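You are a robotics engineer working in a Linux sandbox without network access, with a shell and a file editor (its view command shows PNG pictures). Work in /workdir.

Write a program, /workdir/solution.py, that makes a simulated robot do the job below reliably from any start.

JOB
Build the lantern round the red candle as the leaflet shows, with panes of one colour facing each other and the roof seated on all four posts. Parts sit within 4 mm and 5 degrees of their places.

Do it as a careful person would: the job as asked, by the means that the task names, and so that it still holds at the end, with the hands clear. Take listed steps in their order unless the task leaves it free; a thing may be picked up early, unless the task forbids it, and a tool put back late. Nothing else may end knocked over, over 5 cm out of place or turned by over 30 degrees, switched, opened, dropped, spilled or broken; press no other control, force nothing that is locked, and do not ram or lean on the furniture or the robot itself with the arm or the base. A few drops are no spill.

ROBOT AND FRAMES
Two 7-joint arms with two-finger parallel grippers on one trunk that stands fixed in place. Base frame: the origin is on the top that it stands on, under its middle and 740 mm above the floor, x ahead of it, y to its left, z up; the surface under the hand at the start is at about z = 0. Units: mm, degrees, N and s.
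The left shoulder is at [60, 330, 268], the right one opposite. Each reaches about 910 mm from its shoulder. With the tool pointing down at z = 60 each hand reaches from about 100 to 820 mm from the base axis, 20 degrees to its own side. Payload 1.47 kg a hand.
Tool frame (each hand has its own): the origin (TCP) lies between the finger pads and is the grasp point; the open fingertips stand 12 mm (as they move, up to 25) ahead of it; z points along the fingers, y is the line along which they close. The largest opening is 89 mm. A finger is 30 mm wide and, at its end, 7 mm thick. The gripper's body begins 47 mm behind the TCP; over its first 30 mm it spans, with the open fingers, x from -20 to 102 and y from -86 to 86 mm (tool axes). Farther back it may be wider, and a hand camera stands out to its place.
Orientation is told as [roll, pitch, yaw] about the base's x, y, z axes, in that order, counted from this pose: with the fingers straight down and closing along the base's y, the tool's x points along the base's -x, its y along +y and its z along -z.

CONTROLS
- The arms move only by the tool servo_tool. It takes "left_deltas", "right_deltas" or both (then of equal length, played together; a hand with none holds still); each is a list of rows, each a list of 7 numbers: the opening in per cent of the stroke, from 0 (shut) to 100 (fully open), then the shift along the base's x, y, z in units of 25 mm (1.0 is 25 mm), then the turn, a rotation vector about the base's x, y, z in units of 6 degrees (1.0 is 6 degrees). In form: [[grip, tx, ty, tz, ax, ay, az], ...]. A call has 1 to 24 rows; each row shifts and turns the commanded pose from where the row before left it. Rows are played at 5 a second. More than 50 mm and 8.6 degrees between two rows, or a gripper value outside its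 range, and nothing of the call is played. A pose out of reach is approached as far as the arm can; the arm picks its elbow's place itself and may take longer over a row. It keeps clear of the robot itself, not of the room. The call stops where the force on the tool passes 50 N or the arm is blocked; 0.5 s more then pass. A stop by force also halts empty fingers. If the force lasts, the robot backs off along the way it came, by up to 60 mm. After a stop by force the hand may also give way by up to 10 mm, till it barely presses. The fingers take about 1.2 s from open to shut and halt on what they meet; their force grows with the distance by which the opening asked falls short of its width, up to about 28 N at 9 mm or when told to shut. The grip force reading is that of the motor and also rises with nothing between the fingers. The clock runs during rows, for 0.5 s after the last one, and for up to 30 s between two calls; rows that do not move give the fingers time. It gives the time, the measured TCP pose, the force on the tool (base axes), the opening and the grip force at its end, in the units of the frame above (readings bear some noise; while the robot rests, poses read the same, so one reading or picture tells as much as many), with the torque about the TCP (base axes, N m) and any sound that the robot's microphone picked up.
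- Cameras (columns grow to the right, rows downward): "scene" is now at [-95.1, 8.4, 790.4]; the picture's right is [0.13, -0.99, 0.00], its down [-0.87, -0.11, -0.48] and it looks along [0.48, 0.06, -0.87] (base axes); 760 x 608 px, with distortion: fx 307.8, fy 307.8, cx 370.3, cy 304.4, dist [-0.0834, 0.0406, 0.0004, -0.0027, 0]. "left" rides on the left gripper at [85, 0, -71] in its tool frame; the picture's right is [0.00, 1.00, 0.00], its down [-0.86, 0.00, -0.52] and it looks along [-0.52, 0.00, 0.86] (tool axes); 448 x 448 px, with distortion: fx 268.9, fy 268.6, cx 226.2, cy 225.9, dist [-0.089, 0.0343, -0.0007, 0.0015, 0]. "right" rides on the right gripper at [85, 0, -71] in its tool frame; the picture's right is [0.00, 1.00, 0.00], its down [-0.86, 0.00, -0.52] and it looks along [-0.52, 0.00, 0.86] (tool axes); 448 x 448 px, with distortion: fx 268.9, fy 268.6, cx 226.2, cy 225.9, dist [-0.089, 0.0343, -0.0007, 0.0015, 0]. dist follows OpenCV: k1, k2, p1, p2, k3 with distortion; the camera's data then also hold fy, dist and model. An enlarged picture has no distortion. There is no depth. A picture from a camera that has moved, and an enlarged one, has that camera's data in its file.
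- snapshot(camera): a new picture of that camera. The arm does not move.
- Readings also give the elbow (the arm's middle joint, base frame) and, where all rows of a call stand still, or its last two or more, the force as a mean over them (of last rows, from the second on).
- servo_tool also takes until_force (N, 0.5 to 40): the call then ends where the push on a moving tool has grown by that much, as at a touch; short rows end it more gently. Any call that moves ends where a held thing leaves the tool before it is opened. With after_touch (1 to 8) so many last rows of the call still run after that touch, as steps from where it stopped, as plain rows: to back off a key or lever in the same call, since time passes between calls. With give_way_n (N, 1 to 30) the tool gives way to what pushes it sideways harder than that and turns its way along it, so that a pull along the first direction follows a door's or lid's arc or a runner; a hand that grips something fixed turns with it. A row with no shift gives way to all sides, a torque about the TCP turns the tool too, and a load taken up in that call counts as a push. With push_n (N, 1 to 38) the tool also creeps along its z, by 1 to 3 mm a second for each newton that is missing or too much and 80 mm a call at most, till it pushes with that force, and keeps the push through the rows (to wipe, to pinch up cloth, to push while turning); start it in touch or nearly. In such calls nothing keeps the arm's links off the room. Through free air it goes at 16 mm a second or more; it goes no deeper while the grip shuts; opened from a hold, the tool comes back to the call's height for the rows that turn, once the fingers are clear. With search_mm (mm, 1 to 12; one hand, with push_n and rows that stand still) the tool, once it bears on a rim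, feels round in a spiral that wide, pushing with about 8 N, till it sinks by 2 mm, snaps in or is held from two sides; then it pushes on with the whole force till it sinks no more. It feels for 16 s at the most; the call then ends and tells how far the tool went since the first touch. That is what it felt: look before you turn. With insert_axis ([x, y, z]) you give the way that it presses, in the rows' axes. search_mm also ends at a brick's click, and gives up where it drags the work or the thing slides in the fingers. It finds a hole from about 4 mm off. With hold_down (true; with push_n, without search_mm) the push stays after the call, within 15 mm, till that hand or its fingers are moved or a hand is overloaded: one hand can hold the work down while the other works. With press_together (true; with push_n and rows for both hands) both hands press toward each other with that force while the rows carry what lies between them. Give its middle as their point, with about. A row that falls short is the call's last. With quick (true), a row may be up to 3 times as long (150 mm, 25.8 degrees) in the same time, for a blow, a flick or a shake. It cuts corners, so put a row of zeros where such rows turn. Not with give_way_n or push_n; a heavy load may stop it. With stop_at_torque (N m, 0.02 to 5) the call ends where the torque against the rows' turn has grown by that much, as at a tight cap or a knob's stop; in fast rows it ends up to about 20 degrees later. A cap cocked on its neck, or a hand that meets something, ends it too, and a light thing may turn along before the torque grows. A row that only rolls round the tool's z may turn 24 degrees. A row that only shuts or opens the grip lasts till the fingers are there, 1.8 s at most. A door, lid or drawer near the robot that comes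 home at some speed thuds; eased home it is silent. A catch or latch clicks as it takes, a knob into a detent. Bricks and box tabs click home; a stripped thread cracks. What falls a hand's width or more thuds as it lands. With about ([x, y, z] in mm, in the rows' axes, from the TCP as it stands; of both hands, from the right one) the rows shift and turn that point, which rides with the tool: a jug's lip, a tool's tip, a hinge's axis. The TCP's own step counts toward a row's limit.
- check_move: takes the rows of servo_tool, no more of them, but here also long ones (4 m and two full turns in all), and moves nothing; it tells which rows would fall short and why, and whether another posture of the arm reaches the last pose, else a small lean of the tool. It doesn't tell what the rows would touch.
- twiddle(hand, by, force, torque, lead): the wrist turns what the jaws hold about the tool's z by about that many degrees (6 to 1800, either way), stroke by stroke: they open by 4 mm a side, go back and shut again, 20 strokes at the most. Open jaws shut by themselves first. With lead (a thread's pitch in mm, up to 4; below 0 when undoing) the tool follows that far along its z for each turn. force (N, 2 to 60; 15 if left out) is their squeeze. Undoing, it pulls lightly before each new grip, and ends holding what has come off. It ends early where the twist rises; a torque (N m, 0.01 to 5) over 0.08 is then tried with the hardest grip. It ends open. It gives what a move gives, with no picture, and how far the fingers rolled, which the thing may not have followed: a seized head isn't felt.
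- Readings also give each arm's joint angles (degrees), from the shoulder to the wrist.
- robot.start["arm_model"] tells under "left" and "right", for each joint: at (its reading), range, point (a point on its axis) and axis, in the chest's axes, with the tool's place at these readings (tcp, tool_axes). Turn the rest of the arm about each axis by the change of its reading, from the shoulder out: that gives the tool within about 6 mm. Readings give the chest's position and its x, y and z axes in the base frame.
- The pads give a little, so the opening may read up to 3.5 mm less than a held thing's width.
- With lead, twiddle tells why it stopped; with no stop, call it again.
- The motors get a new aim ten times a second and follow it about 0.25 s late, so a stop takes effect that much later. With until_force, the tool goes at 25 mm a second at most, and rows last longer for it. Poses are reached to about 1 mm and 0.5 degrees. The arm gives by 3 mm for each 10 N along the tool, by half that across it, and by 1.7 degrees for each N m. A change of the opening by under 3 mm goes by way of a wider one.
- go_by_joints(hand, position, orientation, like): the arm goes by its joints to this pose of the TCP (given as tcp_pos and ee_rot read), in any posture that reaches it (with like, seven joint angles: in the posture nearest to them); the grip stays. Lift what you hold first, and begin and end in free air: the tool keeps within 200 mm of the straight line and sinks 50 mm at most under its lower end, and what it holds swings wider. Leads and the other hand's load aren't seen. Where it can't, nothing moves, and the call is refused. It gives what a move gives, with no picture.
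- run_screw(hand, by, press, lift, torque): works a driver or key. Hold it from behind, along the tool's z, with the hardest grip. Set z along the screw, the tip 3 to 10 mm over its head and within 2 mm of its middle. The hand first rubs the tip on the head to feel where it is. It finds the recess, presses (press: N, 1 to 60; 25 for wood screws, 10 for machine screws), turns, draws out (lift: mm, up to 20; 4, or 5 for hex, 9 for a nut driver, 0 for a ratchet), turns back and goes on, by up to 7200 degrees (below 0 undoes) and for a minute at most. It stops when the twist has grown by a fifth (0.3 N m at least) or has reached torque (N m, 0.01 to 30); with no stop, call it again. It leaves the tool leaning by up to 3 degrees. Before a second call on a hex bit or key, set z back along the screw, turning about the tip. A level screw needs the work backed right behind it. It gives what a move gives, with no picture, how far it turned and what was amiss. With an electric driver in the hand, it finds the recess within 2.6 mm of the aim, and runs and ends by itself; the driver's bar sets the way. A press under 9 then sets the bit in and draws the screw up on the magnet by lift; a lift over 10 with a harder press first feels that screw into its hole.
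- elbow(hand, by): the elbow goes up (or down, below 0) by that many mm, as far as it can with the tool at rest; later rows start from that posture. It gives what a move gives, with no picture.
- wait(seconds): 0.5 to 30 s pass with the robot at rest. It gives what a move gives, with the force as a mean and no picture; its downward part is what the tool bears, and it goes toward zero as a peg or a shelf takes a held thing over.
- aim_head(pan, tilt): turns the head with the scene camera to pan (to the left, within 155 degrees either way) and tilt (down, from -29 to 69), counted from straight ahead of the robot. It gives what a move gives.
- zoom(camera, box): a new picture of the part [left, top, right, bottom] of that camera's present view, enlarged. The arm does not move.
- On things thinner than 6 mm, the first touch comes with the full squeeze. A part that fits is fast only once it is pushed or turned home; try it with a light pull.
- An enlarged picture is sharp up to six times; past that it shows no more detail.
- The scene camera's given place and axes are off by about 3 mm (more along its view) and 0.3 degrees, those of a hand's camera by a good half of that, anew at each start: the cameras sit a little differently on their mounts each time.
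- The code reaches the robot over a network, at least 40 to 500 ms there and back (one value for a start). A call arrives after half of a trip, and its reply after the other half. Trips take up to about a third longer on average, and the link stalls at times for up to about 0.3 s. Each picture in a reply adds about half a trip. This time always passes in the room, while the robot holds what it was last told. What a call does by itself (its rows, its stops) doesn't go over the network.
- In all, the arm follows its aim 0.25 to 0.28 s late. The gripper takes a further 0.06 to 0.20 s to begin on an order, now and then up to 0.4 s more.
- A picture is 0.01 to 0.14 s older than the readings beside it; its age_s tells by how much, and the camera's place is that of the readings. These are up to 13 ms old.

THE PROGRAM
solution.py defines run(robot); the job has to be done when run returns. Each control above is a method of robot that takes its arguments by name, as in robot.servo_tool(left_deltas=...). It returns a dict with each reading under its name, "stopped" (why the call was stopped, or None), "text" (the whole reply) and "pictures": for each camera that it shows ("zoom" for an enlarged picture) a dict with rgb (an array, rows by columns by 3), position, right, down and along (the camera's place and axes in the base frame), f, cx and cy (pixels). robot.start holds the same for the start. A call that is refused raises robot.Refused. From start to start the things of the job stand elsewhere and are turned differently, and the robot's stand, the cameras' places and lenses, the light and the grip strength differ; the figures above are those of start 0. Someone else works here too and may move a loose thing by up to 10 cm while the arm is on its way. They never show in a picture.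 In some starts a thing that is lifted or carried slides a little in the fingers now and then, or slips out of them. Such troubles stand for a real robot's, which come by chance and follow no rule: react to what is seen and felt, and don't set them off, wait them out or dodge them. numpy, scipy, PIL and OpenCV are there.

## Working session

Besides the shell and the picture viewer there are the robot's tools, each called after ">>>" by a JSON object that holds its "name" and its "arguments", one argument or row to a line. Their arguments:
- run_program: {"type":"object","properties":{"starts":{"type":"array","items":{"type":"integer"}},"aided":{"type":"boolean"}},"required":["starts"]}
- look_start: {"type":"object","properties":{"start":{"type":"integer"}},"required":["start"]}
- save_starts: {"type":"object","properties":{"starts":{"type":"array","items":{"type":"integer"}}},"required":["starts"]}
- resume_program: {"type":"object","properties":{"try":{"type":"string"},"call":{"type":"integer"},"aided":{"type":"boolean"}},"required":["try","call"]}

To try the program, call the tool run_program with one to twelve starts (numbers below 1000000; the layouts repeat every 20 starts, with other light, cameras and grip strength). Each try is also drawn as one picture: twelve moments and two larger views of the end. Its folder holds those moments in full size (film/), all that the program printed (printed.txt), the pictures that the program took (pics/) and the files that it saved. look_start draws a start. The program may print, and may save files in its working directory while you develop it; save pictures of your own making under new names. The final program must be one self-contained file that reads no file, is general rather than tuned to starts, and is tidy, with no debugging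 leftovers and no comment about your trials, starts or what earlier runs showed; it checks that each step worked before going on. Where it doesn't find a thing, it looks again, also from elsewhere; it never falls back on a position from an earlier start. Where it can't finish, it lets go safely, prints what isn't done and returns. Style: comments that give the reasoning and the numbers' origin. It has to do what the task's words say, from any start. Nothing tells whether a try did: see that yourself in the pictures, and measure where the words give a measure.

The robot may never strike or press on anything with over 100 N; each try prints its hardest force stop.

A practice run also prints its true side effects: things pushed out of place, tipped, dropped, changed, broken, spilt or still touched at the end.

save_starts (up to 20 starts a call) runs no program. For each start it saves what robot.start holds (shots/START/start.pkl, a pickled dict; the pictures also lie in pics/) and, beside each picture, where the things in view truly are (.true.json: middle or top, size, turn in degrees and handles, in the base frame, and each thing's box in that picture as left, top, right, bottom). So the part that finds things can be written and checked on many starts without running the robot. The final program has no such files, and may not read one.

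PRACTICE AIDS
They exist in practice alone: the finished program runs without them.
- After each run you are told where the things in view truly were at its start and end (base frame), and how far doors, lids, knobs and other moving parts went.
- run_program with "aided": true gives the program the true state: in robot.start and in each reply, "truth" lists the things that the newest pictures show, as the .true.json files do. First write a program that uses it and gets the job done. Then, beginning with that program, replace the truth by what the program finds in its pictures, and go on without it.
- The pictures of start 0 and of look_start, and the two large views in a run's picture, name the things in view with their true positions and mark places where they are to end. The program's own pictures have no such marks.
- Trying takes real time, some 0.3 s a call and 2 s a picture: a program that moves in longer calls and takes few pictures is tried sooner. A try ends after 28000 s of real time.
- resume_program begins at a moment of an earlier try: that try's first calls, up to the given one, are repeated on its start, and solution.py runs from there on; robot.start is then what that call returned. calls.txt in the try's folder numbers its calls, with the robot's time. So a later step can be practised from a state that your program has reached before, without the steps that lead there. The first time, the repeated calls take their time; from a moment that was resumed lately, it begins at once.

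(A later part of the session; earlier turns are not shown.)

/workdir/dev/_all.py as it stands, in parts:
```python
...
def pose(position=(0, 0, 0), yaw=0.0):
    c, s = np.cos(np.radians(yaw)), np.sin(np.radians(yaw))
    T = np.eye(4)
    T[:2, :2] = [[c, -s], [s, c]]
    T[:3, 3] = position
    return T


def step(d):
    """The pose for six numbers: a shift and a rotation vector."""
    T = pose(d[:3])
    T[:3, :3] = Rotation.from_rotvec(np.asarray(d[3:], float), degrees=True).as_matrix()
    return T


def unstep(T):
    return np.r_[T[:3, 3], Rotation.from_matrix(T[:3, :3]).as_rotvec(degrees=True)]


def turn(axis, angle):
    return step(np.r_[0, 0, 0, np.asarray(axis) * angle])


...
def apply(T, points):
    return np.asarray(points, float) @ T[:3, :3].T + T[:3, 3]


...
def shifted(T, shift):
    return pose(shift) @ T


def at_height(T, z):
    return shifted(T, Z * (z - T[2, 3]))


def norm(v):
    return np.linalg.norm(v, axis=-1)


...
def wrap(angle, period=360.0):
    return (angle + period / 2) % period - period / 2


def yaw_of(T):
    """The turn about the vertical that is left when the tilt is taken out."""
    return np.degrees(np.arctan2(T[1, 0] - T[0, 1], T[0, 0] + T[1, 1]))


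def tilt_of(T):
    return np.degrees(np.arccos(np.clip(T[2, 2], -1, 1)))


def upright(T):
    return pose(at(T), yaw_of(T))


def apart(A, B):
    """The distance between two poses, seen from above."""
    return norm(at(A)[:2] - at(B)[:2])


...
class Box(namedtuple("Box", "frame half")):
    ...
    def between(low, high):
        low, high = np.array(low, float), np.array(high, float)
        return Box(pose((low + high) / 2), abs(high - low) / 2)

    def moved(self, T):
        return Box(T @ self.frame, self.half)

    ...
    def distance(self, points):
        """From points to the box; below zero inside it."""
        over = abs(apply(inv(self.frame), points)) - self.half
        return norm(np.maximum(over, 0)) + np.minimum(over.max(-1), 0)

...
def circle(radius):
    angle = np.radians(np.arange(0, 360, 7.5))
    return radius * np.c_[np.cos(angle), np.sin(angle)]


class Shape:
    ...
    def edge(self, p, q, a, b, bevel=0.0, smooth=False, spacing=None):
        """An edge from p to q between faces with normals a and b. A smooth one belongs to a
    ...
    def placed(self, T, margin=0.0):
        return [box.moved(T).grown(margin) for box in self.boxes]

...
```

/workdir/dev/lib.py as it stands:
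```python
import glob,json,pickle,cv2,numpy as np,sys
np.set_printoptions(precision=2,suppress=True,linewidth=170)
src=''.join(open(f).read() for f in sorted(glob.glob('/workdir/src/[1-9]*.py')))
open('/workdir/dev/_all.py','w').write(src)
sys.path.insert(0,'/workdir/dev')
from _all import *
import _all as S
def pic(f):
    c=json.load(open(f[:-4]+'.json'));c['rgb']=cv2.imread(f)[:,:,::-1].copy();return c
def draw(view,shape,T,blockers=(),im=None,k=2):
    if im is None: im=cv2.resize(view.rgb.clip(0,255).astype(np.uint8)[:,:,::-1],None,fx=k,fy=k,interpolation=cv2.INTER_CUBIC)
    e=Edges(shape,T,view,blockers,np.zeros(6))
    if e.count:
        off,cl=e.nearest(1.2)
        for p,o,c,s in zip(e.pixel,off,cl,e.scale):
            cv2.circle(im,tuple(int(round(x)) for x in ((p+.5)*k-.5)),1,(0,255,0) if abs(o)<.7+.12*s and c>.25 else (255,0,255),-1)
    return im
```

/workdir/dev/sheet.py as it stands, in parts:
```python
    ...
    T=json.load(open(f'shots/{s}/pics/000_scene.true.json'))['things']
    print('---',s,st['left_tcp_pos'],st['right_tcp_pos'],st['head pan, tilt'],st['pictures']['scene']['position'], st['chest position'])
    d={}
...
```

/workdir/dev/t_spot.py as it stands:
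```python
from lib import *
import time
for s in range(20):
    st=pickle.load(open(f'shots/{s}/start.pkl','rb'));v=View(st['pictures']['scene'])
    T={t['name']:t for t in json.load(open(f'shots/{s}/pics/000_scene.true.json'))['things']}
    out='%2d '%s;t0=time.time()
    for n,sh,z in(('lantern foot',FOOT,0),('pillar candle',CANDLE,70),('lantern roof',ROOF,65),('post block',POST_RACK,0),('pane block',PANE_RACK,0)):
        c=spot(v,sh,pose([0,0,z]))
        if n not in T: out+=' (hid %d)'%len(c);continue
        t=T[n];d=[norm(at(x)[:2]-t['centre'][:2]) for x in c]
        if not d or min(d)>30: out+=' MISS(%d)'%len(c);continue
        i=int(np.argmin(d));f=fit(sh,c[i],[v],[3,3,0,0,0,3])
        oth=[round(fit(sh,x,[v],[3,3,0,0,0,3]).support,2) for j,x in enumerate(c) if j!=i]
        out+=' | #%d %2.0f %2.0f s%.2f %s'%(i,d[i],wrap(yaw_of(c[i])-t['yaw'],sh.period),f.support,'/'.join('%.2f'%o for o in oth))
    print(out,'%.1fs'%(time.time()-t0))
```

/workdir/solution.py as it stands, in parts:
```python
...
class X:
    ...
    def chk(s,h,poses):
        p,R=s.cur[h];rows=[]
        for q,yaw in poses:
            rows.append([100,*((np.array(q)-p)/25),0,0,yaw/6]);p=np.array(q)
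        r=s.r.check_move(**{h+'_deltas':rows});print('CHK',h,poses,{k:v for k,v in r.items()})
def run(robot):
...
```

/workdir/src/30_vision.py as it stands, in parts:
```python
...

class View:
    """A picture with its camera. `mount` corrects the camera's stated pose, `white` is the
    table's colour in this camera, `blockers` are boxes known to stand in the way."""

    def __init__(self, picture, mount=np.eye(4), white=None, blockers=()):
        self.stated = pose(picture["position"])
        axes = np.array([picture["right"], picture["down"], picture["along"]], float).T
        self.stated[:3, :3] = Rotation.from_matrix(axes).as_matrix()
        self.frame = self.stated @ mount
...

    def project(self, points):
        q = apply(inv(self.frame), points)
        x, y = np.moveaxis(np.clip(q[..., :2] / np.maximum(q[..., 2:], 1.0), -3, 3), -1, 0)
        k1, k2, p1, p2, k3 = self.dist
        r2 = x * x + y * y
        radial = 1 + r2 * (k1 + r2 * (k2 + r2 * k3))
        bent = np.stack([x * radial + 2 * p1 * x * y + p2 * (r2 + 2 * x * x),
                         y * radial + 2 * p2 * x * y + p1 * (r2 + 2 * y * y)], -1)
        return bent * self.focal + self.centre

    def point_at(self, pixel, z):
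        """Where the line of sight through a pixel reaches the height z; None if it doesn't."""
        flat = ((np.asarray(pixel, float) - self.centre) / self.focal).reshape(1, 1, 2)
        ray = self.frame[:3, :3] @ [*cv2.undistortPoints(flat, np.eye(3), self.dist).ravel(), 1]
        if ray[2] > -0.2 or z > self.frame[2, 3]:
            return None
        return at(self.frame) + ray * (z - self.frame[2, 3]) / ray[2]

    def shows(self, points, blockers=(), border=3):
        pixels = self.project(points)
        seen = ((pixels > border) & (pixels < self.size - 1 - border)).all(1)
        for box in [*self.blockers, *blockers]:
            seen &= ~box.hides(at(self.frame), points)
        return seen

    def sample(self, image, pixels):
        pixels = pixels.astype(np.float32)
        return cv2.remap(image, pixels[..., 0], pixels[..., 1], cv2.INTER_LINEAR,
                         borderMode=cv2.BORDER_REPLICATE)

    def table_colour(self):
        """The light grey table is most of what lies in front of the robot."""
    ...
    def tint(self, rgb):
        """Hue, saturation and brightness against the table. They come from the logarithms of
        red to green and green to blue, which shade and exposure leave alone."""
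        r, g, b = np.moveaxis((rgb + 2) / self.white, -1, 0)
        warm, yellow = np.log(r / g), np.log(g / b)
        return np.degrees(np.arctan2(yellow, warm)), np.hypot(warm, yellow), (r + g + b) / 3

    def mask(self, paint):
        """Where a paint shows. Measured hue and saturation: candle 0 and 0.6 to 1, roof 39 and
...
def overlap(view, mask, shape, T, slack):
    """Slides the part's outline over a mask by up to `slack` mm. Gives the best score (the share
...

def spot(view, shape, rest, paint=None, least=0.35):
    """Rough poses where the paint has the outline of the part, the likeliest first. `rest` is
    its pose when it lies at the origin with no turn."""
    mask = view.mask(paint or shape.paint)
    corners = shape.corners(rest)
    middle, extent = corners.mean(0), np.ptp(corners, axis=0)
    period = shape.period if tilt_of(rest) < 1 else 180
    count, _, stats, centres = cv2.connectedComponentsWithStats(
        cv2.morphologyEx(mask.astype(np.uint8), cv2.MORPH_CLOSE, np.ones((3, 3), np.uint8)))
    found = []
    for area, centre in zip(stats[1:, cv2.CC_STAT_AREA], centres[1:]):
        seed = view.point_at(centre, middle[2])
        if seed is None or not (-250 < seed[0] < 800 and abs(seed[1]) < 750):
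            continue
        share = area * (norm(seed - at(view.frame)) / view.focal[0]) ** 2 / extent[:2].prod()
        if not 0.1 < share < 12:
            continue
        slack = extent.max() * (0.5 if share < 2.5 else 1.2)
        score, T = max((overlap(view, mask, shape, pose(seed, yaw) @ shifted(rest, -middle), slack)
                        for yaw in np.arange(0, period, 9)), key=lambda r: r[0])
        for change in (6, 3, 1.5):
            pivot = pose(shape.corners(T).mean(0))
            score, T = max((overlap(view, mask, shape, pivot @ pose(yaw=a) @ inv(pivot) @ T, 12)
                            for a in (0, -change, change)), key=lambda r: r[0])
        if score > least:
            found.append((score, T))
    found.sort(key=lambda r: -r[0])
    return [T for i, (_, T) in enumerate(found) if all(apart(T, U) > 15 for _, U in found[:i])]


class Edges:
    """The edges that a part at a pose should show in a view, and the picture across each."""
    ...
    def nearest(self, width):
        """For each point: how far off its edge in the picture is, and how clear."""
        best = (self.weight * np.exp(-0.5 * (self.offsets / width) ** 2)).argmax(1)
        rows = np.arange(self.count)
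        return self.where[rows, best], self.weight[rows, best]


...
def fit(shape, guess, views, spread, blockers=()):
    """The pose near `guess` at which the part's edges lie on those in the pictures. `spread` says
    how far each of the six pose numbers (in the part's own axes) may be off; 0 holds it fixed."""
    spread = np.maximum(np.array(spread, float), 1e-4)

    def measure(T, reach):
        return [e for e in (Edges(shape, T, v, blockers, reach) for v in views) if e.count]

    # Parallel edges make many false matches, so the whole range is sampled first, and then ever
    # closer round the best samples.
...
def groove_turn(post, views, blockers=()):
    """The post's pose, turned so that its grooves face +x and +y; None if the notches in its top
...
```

View /workdir/dev/a.png

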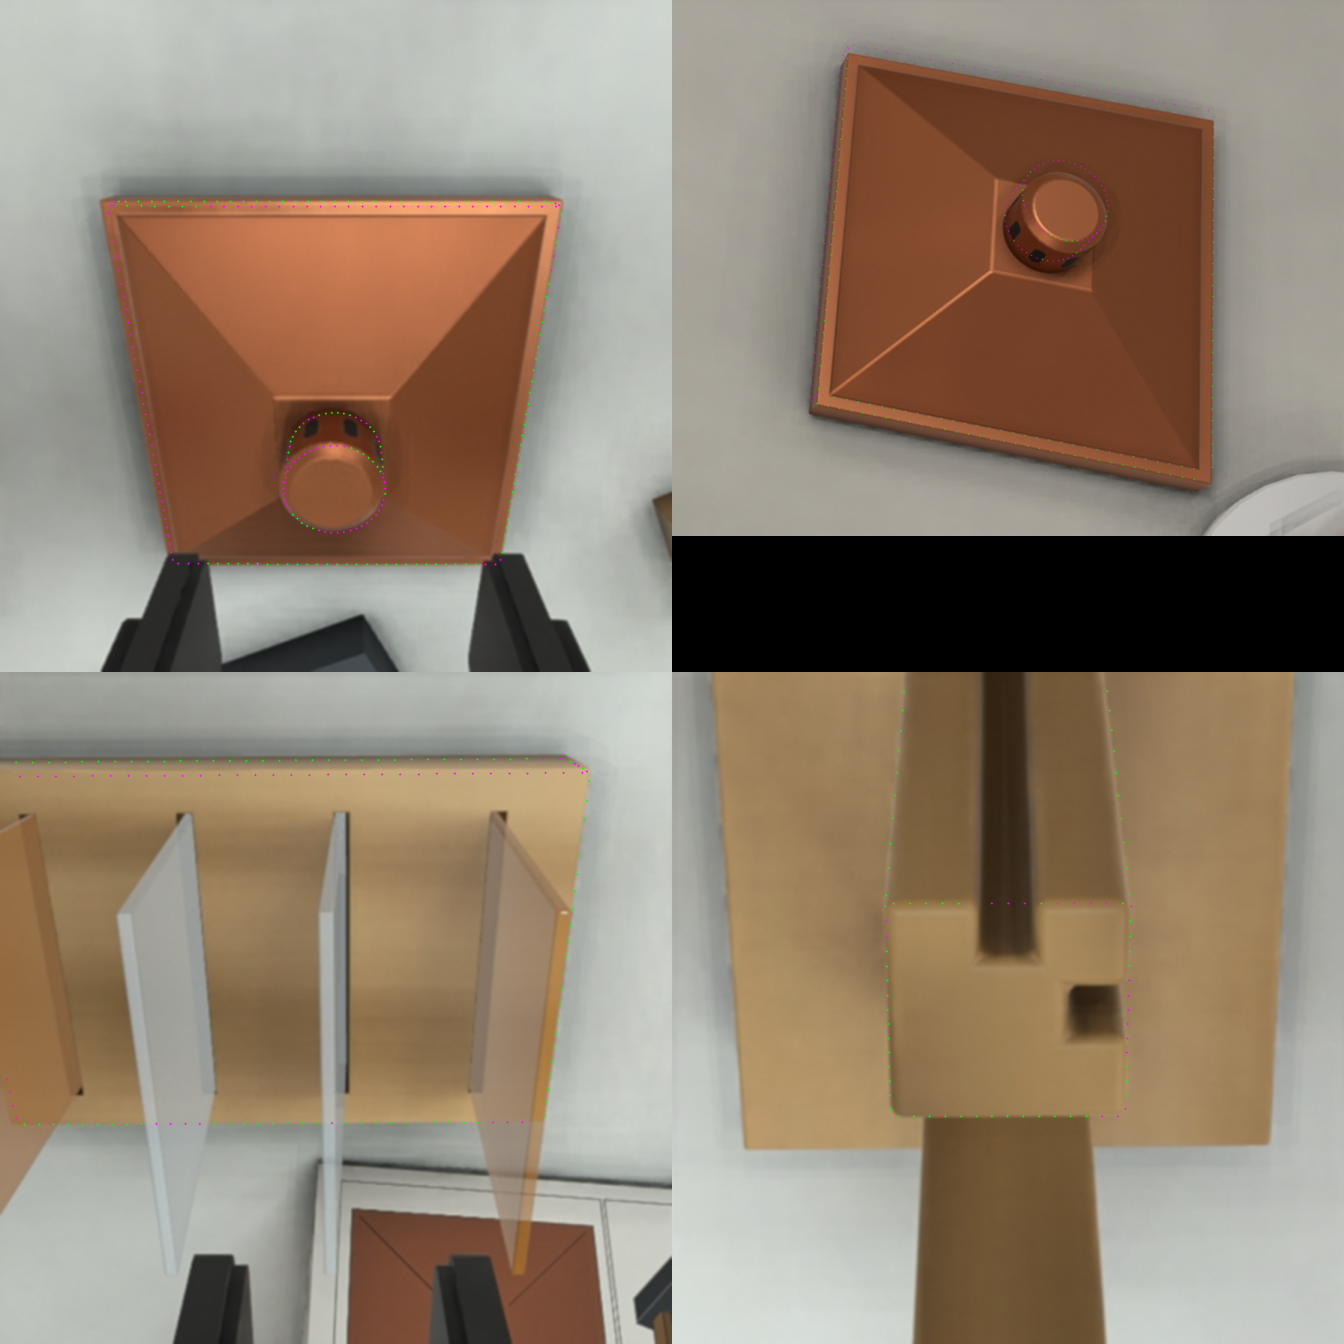

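```bash
cd /workdir; python3 - <<'E'
p='src/30_vision.py';s=open(p).read()
a=s.index('class View:');b=s.index('    def project(self, points):')
s=s[:a]+'''class Lens:
    """A camera's geometry. `mount` corrects its stated pose; `blockers` are boxes known to stand
    in its way."""

    def __init__(self, picture, mount=np.eye(4), blockers=()):
        self.stated = pose(picture["position"])
        axes = np.array([picture["right"], picture["down"], picture["along"]], float).T
        self.stated[:3, :3] = Rotation.from_matrix(axes).as_matrix()
        self.frame = self.stated @ mount
        self.focal = np.array([picture["f"], picture.get("fy", picture["f"])], float)
        self.centre = np.array([picture["cx"], picture["cy"]], float)
        self.dist = np.array(picture.get("dist", np.zeros(5)), float)
        self.size = np.array(np.shape(picture["rgb"])[1::-1])
        self.blockers = list(blockers)

'''+s[b:]
s=s.replace('''    def sample(self, image, pixels):''','''    def box_round(self, points):
        """A zoom box that holds the points, with the picture's proportions. Beyond six times a
        zoom shows no more."""
        pixels = self.project(points).clip(0, self.size)
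        share = np.clip(((np.ptp(pixels, axis=0) + 8) / self.size).max(), 1 / 6, 1)
        size = self.size * share
        corner = ((pixels.min(0) + pixels.max(0) - size) / 2).clip(0, self.size - size)
        return [int(n) for n in (*corner, *(corner + size))]


class View(Lens):
    """A picture. `white` is the table's colour in its camera."""

    def __init__(self, picture, mount=np.eye(4), blockers=(), white=None):
        super().__init__(picture, mount, blockers)
        self.rgb = cv2.GaussianBlur(np.asarray(picture["rgb"], np.float32), (0, 0), 0.7)
        self.white = self.table_colour() if white is None else white
        self.masks = {}

    def sample(self, image, pixels):''')
a=s.index('    count, _, stats, centres');b=s.index('        score, T = max((overlap(view, mask, shape, pose(seed')
s=s[:a]+'''    found = []
    for seed in seeds(view, mask, middle[2], extent):
        slack = 0.6 * extent.max()
'''+s[b:]
s=s.replace('''def spot(view''','''def seeds(view, mask, z, extent):
    """Places to start from: the middle of each patch of paint, and a grid over those that are
    so large that the part may have run together with something else."""
    _, labels, stats, centres = cv2.connectedComponentsWithStats(
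        cv2.morphologyEx(mask.astype(np.uint8), cv2.MORPH_CLOSE, np.ones((3, 3), np.uint8)))
    grid = np.mgrid[-200:750:60, -700:701:60, 0:1].reshape(3, -1).T + Z * z
    grid = grid[view.shows(grid)]
    under = labels[tuple(view.project(grid).round().astype(int).T[::-1])]
    for label in range(1, len(stats)):
        area, seed = stats[label, cv2.CC_STAT_AREA], view.point_at(centres[label], z)
        far = norm(seed - at(view.frame)) if seed is not None else 1000
        share = area * (far / view.focal[0]) ** 2 / extent[:2].prod()
        if share > 2.5:
            yield from grid[under == label][::1 + (under == label).sum() // 60]
        if 0.1 < share < 12 and seed is not None and -250 < seed[0] < 800 and abs(seed[1]) < 750:
            yield seed


def spot(view''')
s=s.replace('''    for seed in seeds(view, mask, middle[2], extent):
        slack = 0.6 * extent.max()
        score, T = max((overlap(view, mask, shape, pose(seed, yaw) @ shifted(rest, -middle), slack)
                        for yaw in np.arange(0, period, 9)), key=lambda r: r[0])
''','''    for seed in seeds(view, mask, middle[2], extent):
        score, T = max((overlap(view, mask, shape, pose(seed, yaw) @ shifted(rest, -middle), 70)
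                        for yaw in np.arange(0, period, 10)), key=lambda r: r[0])
        if score < 0.6 * least:
            continue
''')
s+='''def calibrate(sightings, foot):
    """The correction to a hand camera's stated pose that lets all its sightings (view, fit) of
    the foot agree on one foot flat on the table. Gives it, the foot and the worst misfit."""
    # Readings of the hand's place are good to 0.15 mm; the mount is off by 2 mm and 0.2 degrees.
    jitter = np.diag(np.square([0.15, 0.15, 0.2, 0.04, 0.04, 0.04]))
    mount_spread = np.array([2, 2, 2, 0.25, 0.25, 0.25])
    whiten = [inv(np.linalg.cholesky(found.cov + jitter)) for _, found in sightings]

    def misfits(p):
        place = pose([p[0], p[1], 0], p[2])
        return np.array([w @ unstep(inv(view.stated @ step(p[3:]) @ inv(view.frame) @ found.pose)
                                    @ place) for (view, found), w in zip(sightings, whiten)])

    p = least_squares(lambda p: np.r_[misfits(p).ravel(), p[3:] / mount_spread],
                      np.r_[at(foot)[:2], yaw_of(foot), np.zeros(6)], loss="soft_l1", f_scale=2).x
    return step(p[3:]), pose([p[0], p[1], 0], p[2]), abs(misfits(p)).max()


'''
open(p,'w').write(s)
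E
cat > src/40_arm.py <<'E'
# ----------------------------------------------------------------------------------------------
# The arms. A hand's pose is the TCP with the axes that ee_rot tells: for a hand that points down,
# z is up, the fingers close along y and the camera stands out toward -x.
# ----------------------------------------------------------------------------------------------

class Trouble(Exception):
    """A step went wrong; a new look may mend it."""


class Slipped(Trouble):
    """The part has left the fingers."""


STROKE = 89.0
FREE, LOADED, SLOW = 40.0, 24.0, 6.0     # mm a row: empty hand, with a part, close to things

# Where the hand is to be, and its yaw counted on through full turns, which the wrist cares about.
Stop = namedtuple("Stop", "pose yaw")


def hand_boxes(opening):
    """Fingers, their thicker roots and the links that carry them."""
    gap = opening / 2
    tip = 25 - 13 * (opening / STROKE) ** 2
    return [Box.between([-x, side * (gap + near), low], [x, side * (gap + far), high])
            for side in (-1, 1)
            for x, near, far, low, high in ((15.5, 0, 8.5, -tip, 38 - tip),
                                            (16.5, 3, 15, 14 - tip, 42 - tip),
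                                            (20, 5, 32, 34 - tip, 50), (20, 5, 44, 47, 80))]


# The housing, the wrist, and the camera on its stalk.
HAND_BODY = [Box.between([-40, -56, 50], [40, 56, 170]), Box.between([-52, -52, 170], [52, 52, 330])]
HAND_CAMERA = Box.between([-103, -18, 47], [-40, 18, 130])


def rows_between(start, goal, opening, stride, degrees=8.0, ease=False):
    """servo_tool rows along the straight line between two stops."""
    shift = at(goal.pose) - at(start.pose)
    spin = goal.yaw - start.yaw
    lean = [Rotation.from_matrix((pose(yaw=-s.yaw) @ s.pose)[:3, :3]) for s in (start, goal)]
    swing = (lean[0].inv() * lean[1]).as_rotvec()
    angle = np.hypot(spin, np.degrees(norm(swing)))
    count = int(np.ceil(max(norm(shift) / stride, angle / degrees, 1e-3)))
    # Half rows at both ends spare a held part the jerk.
    shares = np.r_[0.5, np.ones(count), 0.5] if ease and count > 1 else np.ones(count)
    marks = np.r_[0, np.cumsum(shares)] / shares.sum()
    turns = [Rotation.from_euler("z", start.yaw + spin * m, degrees=True) * lean[0]
             * Rotation.from_rotvec(swing * m) for m in marks]
    # Any turn at all scatters the hand's angles anew, so none is asked where none is needed.
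    return [[100 * opening / STROKE, *(shift * share / 25),
             *((b * a.inv()).as_rotvec(degrees=True) / 6 * (angle > 0.02))]
            for share, a, b in zip(np.diff(marks), turns, turns[1:])]


class Arm:
    def __init__(self, robot, side):
        self.robot, self.side = robot, side
        self.sign = 1 if side == "left" else -1
        self.shoulder = np.array([60.0, 330.0 * self.sign, 0.0])
        self.opening = STROKE
        self.yaw = 0.0
        self.read(robot.start)
        self.yaw += 360 * round((self.easy_yaw(self.pose) - self.yaw
                                 + self.sign * robot.start[side + "_joint angles"][6]) / 360)
        self.aim = at(self.pose)           # where the commanded pose is believed to be
        self.shape = self.hold = None      # what the fingers hold, and its pose in the hand
        self.held_width = 0.0
        picture = robot.start["pictures"][side]
        self.lens, self.white = Lens(picture), View(picture).white
        self.camera = inv(self.pose) @ self.lens.stated
        self.mount = np.eye(4)
        self.calibrated = False

    def read(self, reply):
        self.pose = pose(reply[self.side + "_tcp_pos"])
        self.pose[:3, :3] = Rotation.from_euler("xyz", reply[self.side + "_ee_rot"],
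                                                degrees=True).as_matrix()
        self.yaw += wrap(yaw_of(self.pose) - self.yaw)
        self.width = reply[self.side + "_gripper_width"]
        self.force = np.array(reply.get(self.side + "_mean force",
                                        reply[self.side + "_contact_force"]), float)

    def bearing(self, T):
        """The direction and the distance of a pose from the shoulder."""
        x, y, _ = at(T) - self.shoulder
        return np.degrees(np.arctan2(y, x)), np.hypot(x, y)

    def easy_yaw(self, T):
        """The yaw that leaves the last joint in the middle of its range at this place."""
        return self.bearing(T)[0] + 180 * self.sign

    def stop(self, T, near=None):
        """A stop at the pose, wound up as nearly as can be to the yaw `near` (or the present)."""
        near = self.yaw if near is None else near
        return Stop(T, near + wrap(yaw_of(T) - near))

    def here(self):
        return Stop(shifted(self.pose, self.aim - at(self.pose)), self.yaw)

    def part(self):
        return self.pose @ self.hold

    # -- moving

    def play(self, rows, **options):
        """Plays rows. Gives why they were stopped, or None."""
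        for first in range(0, len(rows), 24):
            some = np.array(rows[first:first + 24], float)
            reply = self.robot.servo_tool(**{self.side + "_deltas": some.tolist()}, **options)
            self.yaw += 6 * some[:, 6].sum() * (not reply["stopped"])
            self.read(reply)
            # Each move ends about 0.5 mm off by chance and up to 2 mm off by the way it came; a
            # reading is trusted in part, so that the chance share isn't chased.
            self.aim += 25 * some[:, 1:4].sum(0)
            miss = at(self.pose) - self.aim
            self.aim += miss if reply["stopped"] or norm(miss) > 4 else 0.6 * miss
            if self.shape and (self.width < 0.5 * self.held_width
                               or "left the tool" in (reply["stopped"] or "")):
                self.shape = None
                raise Slipped("the part slipped out of the fingers")
            if reply["stopped"]:
                return reply["stopped"]
        return None

    def move(self, *goals, stride=None):
        """Through poses or stops, where nothing should be in the way."""
        rows, last = [], self.here()
        for goal in goals:
            goal = goal if isinstance(goal, Stop) else self.stop(goal, last.yaw)
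            rows += rows_between(last, goal, self.opening,
                                 stride or (LOADED if self.shape else FREE), ease=bool(self.shape))
            last = goal
        stopped = self.play(rows)
        if stopped or norm(at(self.pose) - at(last.pose)) > 8:
            raise Trouble(f"the {self.side} arm fell short ({stopped})")

    def shift_to(self, position, stride=None):
        self.move(shifted(self.pose, position - at(self.pose)), stride=stride)

    def feel_to(self, position, force=3.0, stride=1.2):
        """A straight move that ends at a touch. True if it did. The arm gives 0.3 mm a newton and
        stops 0.25 s late, so rows of 1.2 mm add some 5 N to the force asked for."""
        goal = Stop(shifted(self.pose, position - at(self.pose)), self.yaw)
        return bool(self.play(rows_between(self.here(), goal, self.opening, stride),
                              until_force=force))

    def grip(self, opening):
        if opening > 0:
            self.shape = None
        self.opening = opening
        self.play([[100 * opening / STROKE, 0, 0, 0, 0, 0, 0]] * 3)

    def reaches(self, stops):
        """Whether the arm can go through the stops, clear of itself and within its joints."""
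        for stride, degrees in ((250, 90), (2000, 170)):
            rows = [row for a, b in zip([self.here()] + stops, stops)
                    for row in rows_between(a, b, STROKE, stride, degrees)]
            if len(rows) <= 24:
                break
        try:
            reply = self.robot.check_move(**{self.side + "_deltas": np.array(rows).tolist()})
        except self.robot.Refused:
            return False
        return "fall short" not in reply["text"]

    def crossing(self, start, goal, height, bulge):
        """Stops from `start` up to the height, across, and down to `goal`. The way across swings
        round the shoulder; `bulge` draws it toward that radius."""
        (a0, r0), (a1, r1) = self.bearing(start.pose), self.bearing(goal.pose)
        z0, z1 = (max(height, s.pose[2, 3]) for s in (start, goal))
        stops = [Stop(at_height(start.pose, z0), start.yaw)] if z0 > start.pose[2, 3] + 1 else []
        legs = max(int(abs(a1 - a0) // 35) + 1, 3 if bulge else 1)
        lean = [unstep(pose(yaw=-s.yaw) @ s.pose)[3:] for s in (start, goal)]
        for m in np.arange(1, legs) / legs:
            radius, yaw = bulge or r0 + (r1 - r0) * m, start.yaw + (goal.yaw - start.yaw) * m
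            place = apply(pose(self.shoulder, a0 + (a1 - a0) * m), [radius, 0, z0 + (z1 - z0) * m])
            stops.append(Stop(pose(place, yaw) @ turn(lean[0] + (lean[1] - lean[0]) * m, 1), yaw))
        stops.append(Stop(at_height(goal.pose, z1), goal.yaw))
        return stops + [goal] * bool(z1 > goal.pose[2, 3] + 1)

    def route(self, *legs):
        """The stops of a way through legs (stop, height to cross at) that the arm can go, or
        None."""
        for bulge in (None, 215, 340):
            stops = [self.here()]
            for goal, height in legs:
                far = apart(stops[-1].pose, goal.pose) > 120
                stops += self.crossing(stops[-1], goal, height, bulge if far else None)
            if self.reaches(stops[1:]):
                return stops[1:]
        return None

    def travel(self, goal, height):
        stops = self.route((goal, height))
        if stops is None:
            raise Trouble(f"the {self.side} arm finds no way to {at(goal.pose).round()}")
        self.move(*stops)

    # -- looking

    def look(self, points=None):
        """A picture from the hand's camera, enlarged to the points."""
        self.lens.frame = self.pose @ self.camera @ self.mount
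        if points is None:
            picture = self.robot.snapshot(camera=self.side)["pictures"][self.side]
        else:
            box = self.lens.box_round(points)
            picture = self.robot.zoom(camera=self.side, box=box)["pictures"]["zoom"]
        own = [box.moved(self.pose) for box in hand_boxes(self.width + 0.6) + HAND_BODY]
        return View(picture, self.mount, own, self.white)


E
cat > src/50_build.py <<'E'
# ----------------------------------------------------------------------------------------------
# The job.
# ----------------------------------------------------------------------------------------------

CLEAR = 185.0            # fingertips and carried parts cross at this height, over the posts
FLAT = (1, 1, 0, 0, 0, 1)

# How each part is taken: the TCP's depth below its top, the opening before, the width between
# the pads, and how far the part hangs below its top.
Grasp = namedtuple("Grasp", "depth opening width length")
GRASPS = {CANDLE: Grasp(8, 74, 50, CANDLE_HEIGHT), POST: Grasp(7, 38, 18, POST_LENGTH),
          PANE: Grasp(6, 22, 3, PANE_HEIGHT), ROOF: Grasp(-0.5, 52, 28, ROOF_HEIGHT)}
NAMES = {FOOT: "foot", POST_RACK: "post block", PANE_RACK: "pane block", CANDLE: "candle",
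         POST: "post", PANE: "pane", ROOF: "roof"}
RESTING = {FOOT: 0, POST_RACK: 0, PANE_RACK: 0, CANDLE: CANDLE_HEIGHT, ROOF: ROOF_HEIGHT}

# An arm, where it takes the part, and where it lets go.
Plan = namedtuple("Plan", "arm pick place")


def nearest_alike(T, like, period):
    """Of the poses of a symmetric part, the one that is turned most nearly as `like`."""
    return T @ pose(yaw=period * round(wrap(yaw_of(like) - yaw_of(T)) / period))


def around(shape, T, margin):
    return np.vstack([box.corners() for box in shape.placed(T, margin)])


class Search:
    """Where a hole may be, given the touches that missed it. Offsets are along the hole's sides;
    `play` is the room to either side."""

    def __init__(self, play):
        self.play = np.array(play, float)
        self.grid = np.moveaxis(np.mgrid[-4:4.01:0.1, -4:4.01:0.1], 0, -1)
        # Sightings are good to a third of a millimetre as a rule, now and then to one or two.
        self.belief = sum(share / s ** 2 * np.exp(-0.5 * (norm(self.grid) / s) ** 2)
                          for share, s in ((0.8, 0.35), (0.2, 1.3)))

    def goes_in(self, offset, blur):
        return (0.5 + 0.5 * np.tanh((self.play - abs(self.grid - offset)) / blur)).prod(-1)

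    def missed(self, offset):
        self.belief *= 1 - 0.9 * self.goes_in(offset, 0.2)

    def best(self):
        kernel = self.goes_in(np.zeros(2), 0.45)
        chance = cv2.filter2D(self.belief, -1, kernel, borderType=cv2.BORDER_CONSTANT)
        return self.grid.reshape(-1, 2)[chance.argmax()]


class Builder:
    def __init__(self, robot):
        self.robot = robot
        self.arms = [Arm(robot, "left"), Arm(robot, "right")]
        self.busy = set(self.arms)         # the arms that aren't parked
        self.pan = robot.start["head pan, tilt"][0]
        self.where = {}                    # the foot, the racks and loose parts, as last seen
        self.candle = self.roof = False
        self.posts = {}                    # corner of the foot -> the post's pose on the foot
        self.panes = {}                    # side of the foot -> colour
        self.stock = {POST: list(POST_HOLES), PANE: list(PANE_SLOTS)}

    # -- places in the lantern

    @property
    def foot(self):
        return self.where[FOOT]

    def candle_place(self):
        return self.foot @ pose([0, 0, FOOT_TOP - RECESS_DEPTH + CANDLE_HEIGHT])

    def post_place(self, corner):
        """Both grooves face along the foot's sides, toward the neighbours."""
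        return self.foot @ pose(yaw=90 * corner) @ pose([-SOCKET, -SOCKET, POST_TOP])

    def pane_place(self, side):
        """Between the posts of the corners `side` and `side + 1`."""
        return self.foot @ pose(yaw=90 * side) @ pose([0, -SOCKET, FOOT_TOP + PANE_HEIGHT])

    def roof_place(self):
        return self.foot @ pose([0, 0, POST_TOP - ROOF_SOCKET_DEPTH + ROOF_HEIGHT])

    def built(self, but=None):
        """Boxes for what stands on the foot and can't be seen through."""
        boxes = CANDLE.placed(self.candle_place(), 1) if self.candle else []
        for corner in set(self.posts) - {but}:
            boxes += POST.placed(self.post_place(corner), 1)
        return boxes

    def in_rack(self, shape, slot):
        if shape is POST:
            return self.where[POST_RACK] @ pose([slot, 0, RACK_FLOOR + POST_LENGTH])
        return self.where[PANE_RACK] @ pose([slot, 0, RACK_FLOOR + PANE_HEIGHT], 90)

    def obstacles(self):
        """Points on the edges of all known things."""
        things = list(self.where.items())
        things += [(shape, self.in_rack(shape, slot))
                   for shape, rack in ((POST, POST_RACK), (PANE, PANE_RACK)) if rack in self.where
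                   for slot in self.stock[shape]]
        things += [(POST, self.post_place(corner)) for corner in self.posts]
        things += [(PANE, self.pane_place(side)) for side in self.panes]
        return [(T, apply(T, shape.samples[:, :3])) for shape, T in things]

    # -- the arms' turns

    def park(self, arm):
        """Out at its own side, clear of the other arm and of the head's view."""
        home = pose([330, 470 * arm.sign, 390])
        easy = arm.easy_yaw(home)
        yaws = [np.clip(arm.yaw, easy - reach, easy + reach) for reach in (120, 60, 0)]
        stops = next(filter(None, (arm.route((Stop(home @ pose(yaw=yaw), yaw), 330))
                                   for yaw in yaws)), None)
        if stops is None:
            raise Trouble(f"the {arm.side} arm finds no way aside")
        arm.move(*stops)
        self.busy.discard(arm)

    def use(self, arm):
        for other in self.busy - {arm}:
            self.park(other)
        self.busy.add(arm)

    def watch(self, arm, T, height, ahead=40, sideways=0):
        """Takes the hand's camera over a place, with the least turn of the wrist that works."""
        easy = arm.easy_yaw(T)
        now = np.clip(arm.yaw, easy - 150, easy + 150)
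        for yaw in sorted([now, *(easy + np.arange(-120, 121, 60))], key=lambda y: abs(y - now)):
            goal = pose(at(T) * [1, 1, 0], yaw) @ pose([ahead, sideways, height])
            stops = arm.route((Stop(goal, yaw), self.cruise(arm)))
            if stops:
                arm.move(*stops)
                return
        raise Trouble(f"the {arm.side} hand can't get over {at(T).round()}")

    def cruise(self, arm):
        """The height at which the TCP crosses the table."""
        hang = GRASPS[arm.shape].length - arm.hold[2, 3] if arm.shape else 25
        return hang + CLEAR + (50 if self.roof else 0)

    # -- finding things

    def scene(self, points=None):
        if points is None:
            view = View(self.robot.snapshot(camera="scene")["pictures"]["scene"])
            self.overview = view
            return view
        box = self.overview.box_round(points)
        return View(self.robot.zoom(camera="scene", box=box)["pictures"]["zoom"],
                    white=self.overview.white)

    def aim_head(self, pan):
        self.robot.aim_head(pan=float(pan), tilt=62.0)
        self.pan = pan

    def recognise(self, shape, view, enlarge):
        """The part's pose, if it stands on the table in this view."""
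        blockers = self.built() if shape is FOOT and FOOT in self.where else []
        for rough in spot(view, shape, pose([0, 0, RESTING[shape]]), least=0.25)[:3]:
            close = enlarge(around(shape, rough, 15))
            found = fit(shape, rough, [close], (3, 3, 3, 0.3, 0.3, 3))
            if found.support > 0.62:
                return at_height(upright(found.pose), RESTING[shape])
        return None

    def find(self, shape):
        """Looks for a part on the table: from the head, turned this way and that, then from the
        hands, place by place."""
        last = self.where.get(shape)
        for found in self.lookouts(lambda view, enlarge: self.recognise(shape, view, enlarge)):
            if found is not None:
                self.where[shape] = found if last is None \
                    else nearest_alike(found, last, shape.period)
                return self.where[shape]
        raise Trouble(f"the {NAMES[shape]} is nowhere to be seen")

    def lookouts(self, examine):
        for arm in list(self.busy):
            self.park(arm)
        yield examine(self.scene(), self.scene)
        # The head sits behind its axis, so a pan shifts the viewpoint as well.
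        for pan in (35, -35, 0):
            self.aim_head(pan)
            yield examine(self.scene(), self.scene)
        for x, y in ((300, 480), (380, 260), (300, 60), (200, 130), (480, 450), (480, 60)):
            for arm in self.arms[::-1]:
                self.use(arm)
                try:
                    self.watch(arm, pose([x, y * arm.sign, 0]), 400, ahead=-20)
                except Trouble:
                    continue
                yield examine(arm.look(), arm.look)

    def refresh(self, arm, shape, spread=3.0):
        """A close look at a part on the table from where the hand is. Trouble if it isn't where
        it was, for someone may have moved it."""
        guess = self.where[shape]
        blockers = self.built() if shape is FOOT else []
        blockers += arm.shape.placed(arm.part(), 2) if arm.shape else []
        view = arm.look(around(shape, guess, 3 * spread))
        found = fit(shape, guess, [view], np.multiply(FLAT, spread), blockers)
        if found.support < 0.55 or found.count < 30:
            raise Moved(shape)
        self.where[shape] = found.pose
        return view

    def calibrate(self, arm):
        """Sights the foot from six sides and two heights, to learn how the camera sits."""
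        self.use(arm)
        easy = arm.easy_yaw(self.foot)
        sightings = []
        for yaw, offset in ((-85, (10, 40, 300)), (-85, (-20, -35, 210)), (0, (40, 35, 210)),
                            (0, (-40, -40, 300)), (85, (60, -30, 300)), (85, (0, 35, 210))):
            yaw = easy + yaw * arm.sign
            goal = pose(at(self.foot), yaw) @ pose(offset)
            stops = arm.route((Stop(goal, yaw), self.cruise(arm)))
            if stops is None:
                continue
            arm.move(*stops)
            if not sightings:
                arm.white = arm.look().table_colour()
            view = arm.look(around(FOOT, self.foot, 18))
            first = fit(FOOT, self.foot, [view], (6, 6, 2, 0.3, 0.3, 3), self.built())
            found = fit(FOOT, first.pose, [view], (2, 2, 2, 1, 1, 1), self.built())
            if found.support < 0.55:
                raise Moved(FOOT)
            self.where[FOOT] = at_height(upright(found.pose), 0)
            sightings.append((view, found))
        if len(sightings) < 3:
            return False
        mount, foot, misfit = calibrate(sightings, self.foot)
        if misfit > 8:
            raise Moved(FOOT)
        arm.mount, arm.calibrated, self.where[FOOT] = mount, True, foot
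        return True

    # -- taking and carrying

    def clearance(self, hand, opening, own):
        """The least distance from a hand at a pose to anything but the part at `own`."""
        points = np.vstack([p for T, p in self.obstacles() if norm(at(T) - at(own)) > 12])
        boxes = hand_boxes(opening) + HAND_BODY + [HAND_CAMERA]
        return min(box.moved(hand).distance(points).min() for box in boxes)

    def plan(self, shape, source, targets, yaws):
        """The arm and the wrist angles for taking a part from `source` to one of `targets`, with
        the hand turned against the part by one of `yaws`."""
        grasp = GRASPS[shape]
        options = []
        for yaw in yaws:
            hand = pose([0, 0, -grasp.depth], yaw)
            # The leaflet leans back behind the parts, so the hand had best not reach out there.
            cost = sum(20 * max(0, 18 - self.clearance(T @ hand, grasp.opening, source))
                       + max(0, apply(T @ hand, [[-103, 0, 0], [0, 86, 0], [0, -86, 0]])[:, 0].max()
                             - T[0, 3] - 0.5 * T[2, 3] - 40) * (T[0, 3] > 0)
                       for T in [source])
            for arm, target in itertools.product(self.arms, targets):
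                ends = [source @ hand, target @ hand]
                for stops in itertools.product(*(
                        [s for k in (-360, 0, 360) for s in [arm.stop(T, arm.easy_yaw(T) + k)]
                         if abs(s.yaw - arm.easy_yaw(T)) < 195] for T in ends)):
                    strain = sum(3 * max(0, abs(s.yaw - arm.easy_yaw(s.pose)) - 130)
                                 + max(0, abs(arm.bearing(s.pose)[1] - 380) - 130) for s in stops)
                    options.append((cost + strain + 0.15 * abs(stops[0].yaw - stops[1].yaw)
                                    + 25 * (arm not in self.busy), Plan(arm, *stops), target))
        options.sort(key=lambda option: option[0])
        height = CLEAR + grasp.length - grasp.depth
        # The mast turns with the head; where it is in the way, it can be turned aside.
        toward = np.degrees(np.arctan2(source[1, 3], source[0, 3]))
        for pan in (self.pan, np.clip(toward - 50, -150, 150), np.clip(toward + 50, -150, 150)):
            if pan != self.pan:
                self.aim_head(pan)
            for arm in sorted(self.arms, key=lambda a: a is not options[0][1].arm):
                self.use(arm)
                for _, plan, target in [o for o in options if o[1].arm is arm][:8]:
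                    if arm.route((plan.pick, self.cruise(arm)), (plan.place, height)):
                        if arm.calibrated or self.calibrate(arm):
                            return plan, target
        raise Trouble(f"no arm can bring the {NAMES[shape]} to its place")

    def take(self, arm, shape, stop, sight):
        """Grips a part. `sight` looks at it from where the hand is and gives its pose."""
        grasp = GRASPS[shape]
        above = stop.pose[2, 3] + grasp.depth
        arm.opening = grasp.opening
        arm.travel(Stop(shifted(stop.pose, Z * (grasp.depth + 75)), stop.yaw), self.cruise(arm))
        part = sight()
        relative = wrap(stop.yaw - yaw_of(part), shape.period)
        hand = pose(at(part) - Z * grasp.depth, stop.yaw - (relative if shape in (POST, PANE) else 0))
        arm.move(at_height(hand, above + 36), stride=15)
        part = sight()
        hand = shifted(arm.pose, at(part) - Z * grasp.depth - at(arm.pose))
        if arm.feel_to(at(hand) + Z * 6, force=4, stride=4):
            raise Trouble(f"the fingers met something on the way to the {NAMES[shape]}")
        arm.feel_to(at(hand), force=4, stride=3)
        arm.grip(0)
        if not grasp.width - 3.5 < arm.width < grasp.width + 1.5 or arm.width < 1.2:
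            raise Trouble(f"the fingers closed to {arm.width} mm, not on the {NAMES[shape]}")
        # The pads centre the part and square it, but leave it as it stood along them.
        hold = inv(arm.pose) @ part
        square = round(yaw_of(hold) / 90) * 90 if shape in (POST, PANE) else yaw_of(hold)
        arm.shape, arm.held_width = shape, arm.width
        arm.hold = pose(at(hold) * [1, 0, 1], square)
        self.where.pop(shape, None)
        arm.shift_to(at(arm.pose) + Z * 32, stride=5)

    def check_hold(self, arm):
        """Measures how the part sits in the fingers now."""
        shape, part = arm.shape, arm.part()
        length = GRASPS[shape].length
        if shape is POST:
            spots = [[[-22, -18, 12], [22, 18, -35]], [[-25, -25, 35 - length], [25, 25, -length - 15]]]
        elif shape is PANE:
            spots = [[[-50, -9, -length - 12], [-32, 9, -length + 30]], [[-52, -9, -25], [52, 9, 6]]]
        else:
            spots = None
        views = [arm.look(around(shape, part, 10))] if spots is None else \
            [arm.look(apply(arm.pose, Box.between(*s).corners() + at(arm.hold))) for s in spots]
        # A part can slide and swing between the pads, but not across them.
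        axes = abs(arm.hold[:3, :3].T)
        for slack in (1, 3):
            spread = np.r_[axes @ [1.5 * slack, 0.3, 2 * slack],
                           axes @ [0.3, 1.5 * slack, {ROOF: 2 * slack, CANDLE: 0}.get(shape, 0.25)]]
            found = fit(shape, part, views, spread)
            if found.support > 0.6:
                break
        arm.hold = inv(arm.pose) @ found.pose
        return found

    def bring(self, arm, stop, rim, gap=14):
        """Carries the held part to `gap` mm above the rim of its place and takes a fresh look at
        the foot and at the part."""
        length = GRASPS[arm.shape].length
        hang = length - arm.hold[2, 3]
        arm.travel(Stop(at_height(stop.pose, self.cruise(arm)), stop.yaw), self.cruise(arm))
        self.refresh(arm, FOOT)
        if arm.pose[2, 3] > rim + hang + gap + 20:
            arm.shift_to(at(at_height(arm.pose, rim + hang + gap + 6)))

    def align(self, arm, goal, gap):
        """Turns the hand till the part stands as in `goal`, `gap` mm above it."""
        goal = shifted(goal, Z * gap)
        for _ in range(4):
            if norm(unstep(inv(arm.part()) @ goal)[3:]) < 0.4:
                break
            arm.move(goal @ inv(arm.hold), stride=SLOW)

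    def enter(self, arm, tip, hole, play, depth=4.0, tries=7):
        """Gets the point `tip` of the held part `depth` mm into the hole at the pose `hole`. The
        arm scatters as much as the fit has play, and sliding on the rim would drag the foot
        along, so the part is lifted and tried again, where the misses so far point to."""
        search = Search(play)

        def hand_for(offset, z):
            return at(arm.pose) + apply(hole, [*offset, z]) - apply(arm.part(), tip)

        for _ in range(tries):
            offset = search.best()
            arm.shift_to(hand_for(offset, 2.5), stride=3)
            arm.feel_to(hand_for(offset, -depth), force=2.5, stride=1)
            reached = apply(inv(hole) @ arm.part(), tip)
            if reached[2] < 1.5 - depth:
                return True
            search.missed(reached[:2])
            arm.shift_to(arm.aim + Z * 3, stride=3)
        return False

    def set_down(self, arm, goal):
        """Lowers a part that has entered its place till it stands, and lets go."""
        name = NAMES[arm.shape]
        tip = [0, 0, -GRASPS[arm.shape].length]

        def hand_for(z):
            return at(arm.pose) + apply(goal, tip) + Z * z - apply(arm.part(), tip)

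        for _ in range(3):
            if arm.pose[2, 3] > hand_for(12)[2]:
                arm.feel_to(hand_for(8), force=5, stride=4)
            arm.feel_to(hand_for(-2.5), force=4, stride=1)
            high = arm.pose[2, 3] - hand_for(0)[2]
            if high < 2:
                break
            arm.shift_to(hand_for(high + 2), stride=2)
        else:
            raise Trouble(f"the {name} sticks {high:.0f} mm above its place")
        self.let_go(arm)

    def let_go(self, arm):
        grasp = GRASPS[arm.shape]
        arm.grip(grasp.opening)
        arm.shift_to(arm.aim + Z * (grasp.depth + 40), stride=10)

    # -- the leaflet's steps

    def place_candle(self):
        source = self.where[CANDLE] if CANDLE in self.where else self.find(CANDLE)
        source = pose(at(source))
        plan, _ = self.plan(CANDLE, source, [pose(at(self.candle_place()), yaw)
                                             for yaw in (0, 90, 180, 270)], range(0, 360, 20))
        arm = plan.arm

        def sight():
            self.refresh(arm, CANDLE, 5)
            return self.where[CANDLE]

        self.take(arm, CANDLE, plan.pick, sight)
        self.bring(arm, plan.place, FOOT_TOP)
        for _ in range(3):
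            self.check_hold(arm)
            self.refresh(arm, FOOT)
            goal = pose(at(self.candle_place()), yaw_of(arm.part()))
            self.align(arm, goal, RECESS_DEPTH + 12)
            if self.enter(arm, [0, 0, -CANDLE_HEIGHT], self.foot @ pose(Z * FOOT_TOP), (0.9, 0.9)):
                self.set_down(arm, goal)
                self.candle = True
                return
            arm.shift_to(arm.aim + Z * 15)
        raise Trouble("the candle doesn't go into the recess")

    def sight_post(self, arm, guess, spread, blockers=()):
        """The pose of an upright post, grooves and all, or None."""
        view = arm.look(apply(guess, CORNERS * (12 + 2 * spread)))
        found = fit(POST, guess, [view], (spread, spread, 0.5, 0.5, 0.5, 2), blockers)
        return groove_turn(found.pose, [view], blockers) if found.support > 0.5 else None

    def place_post(self):
        rack = self.where[POST_RACK] if POST_RACK in self.where else self.find(POST_RACK)
        slot = self.stock[POST][0]
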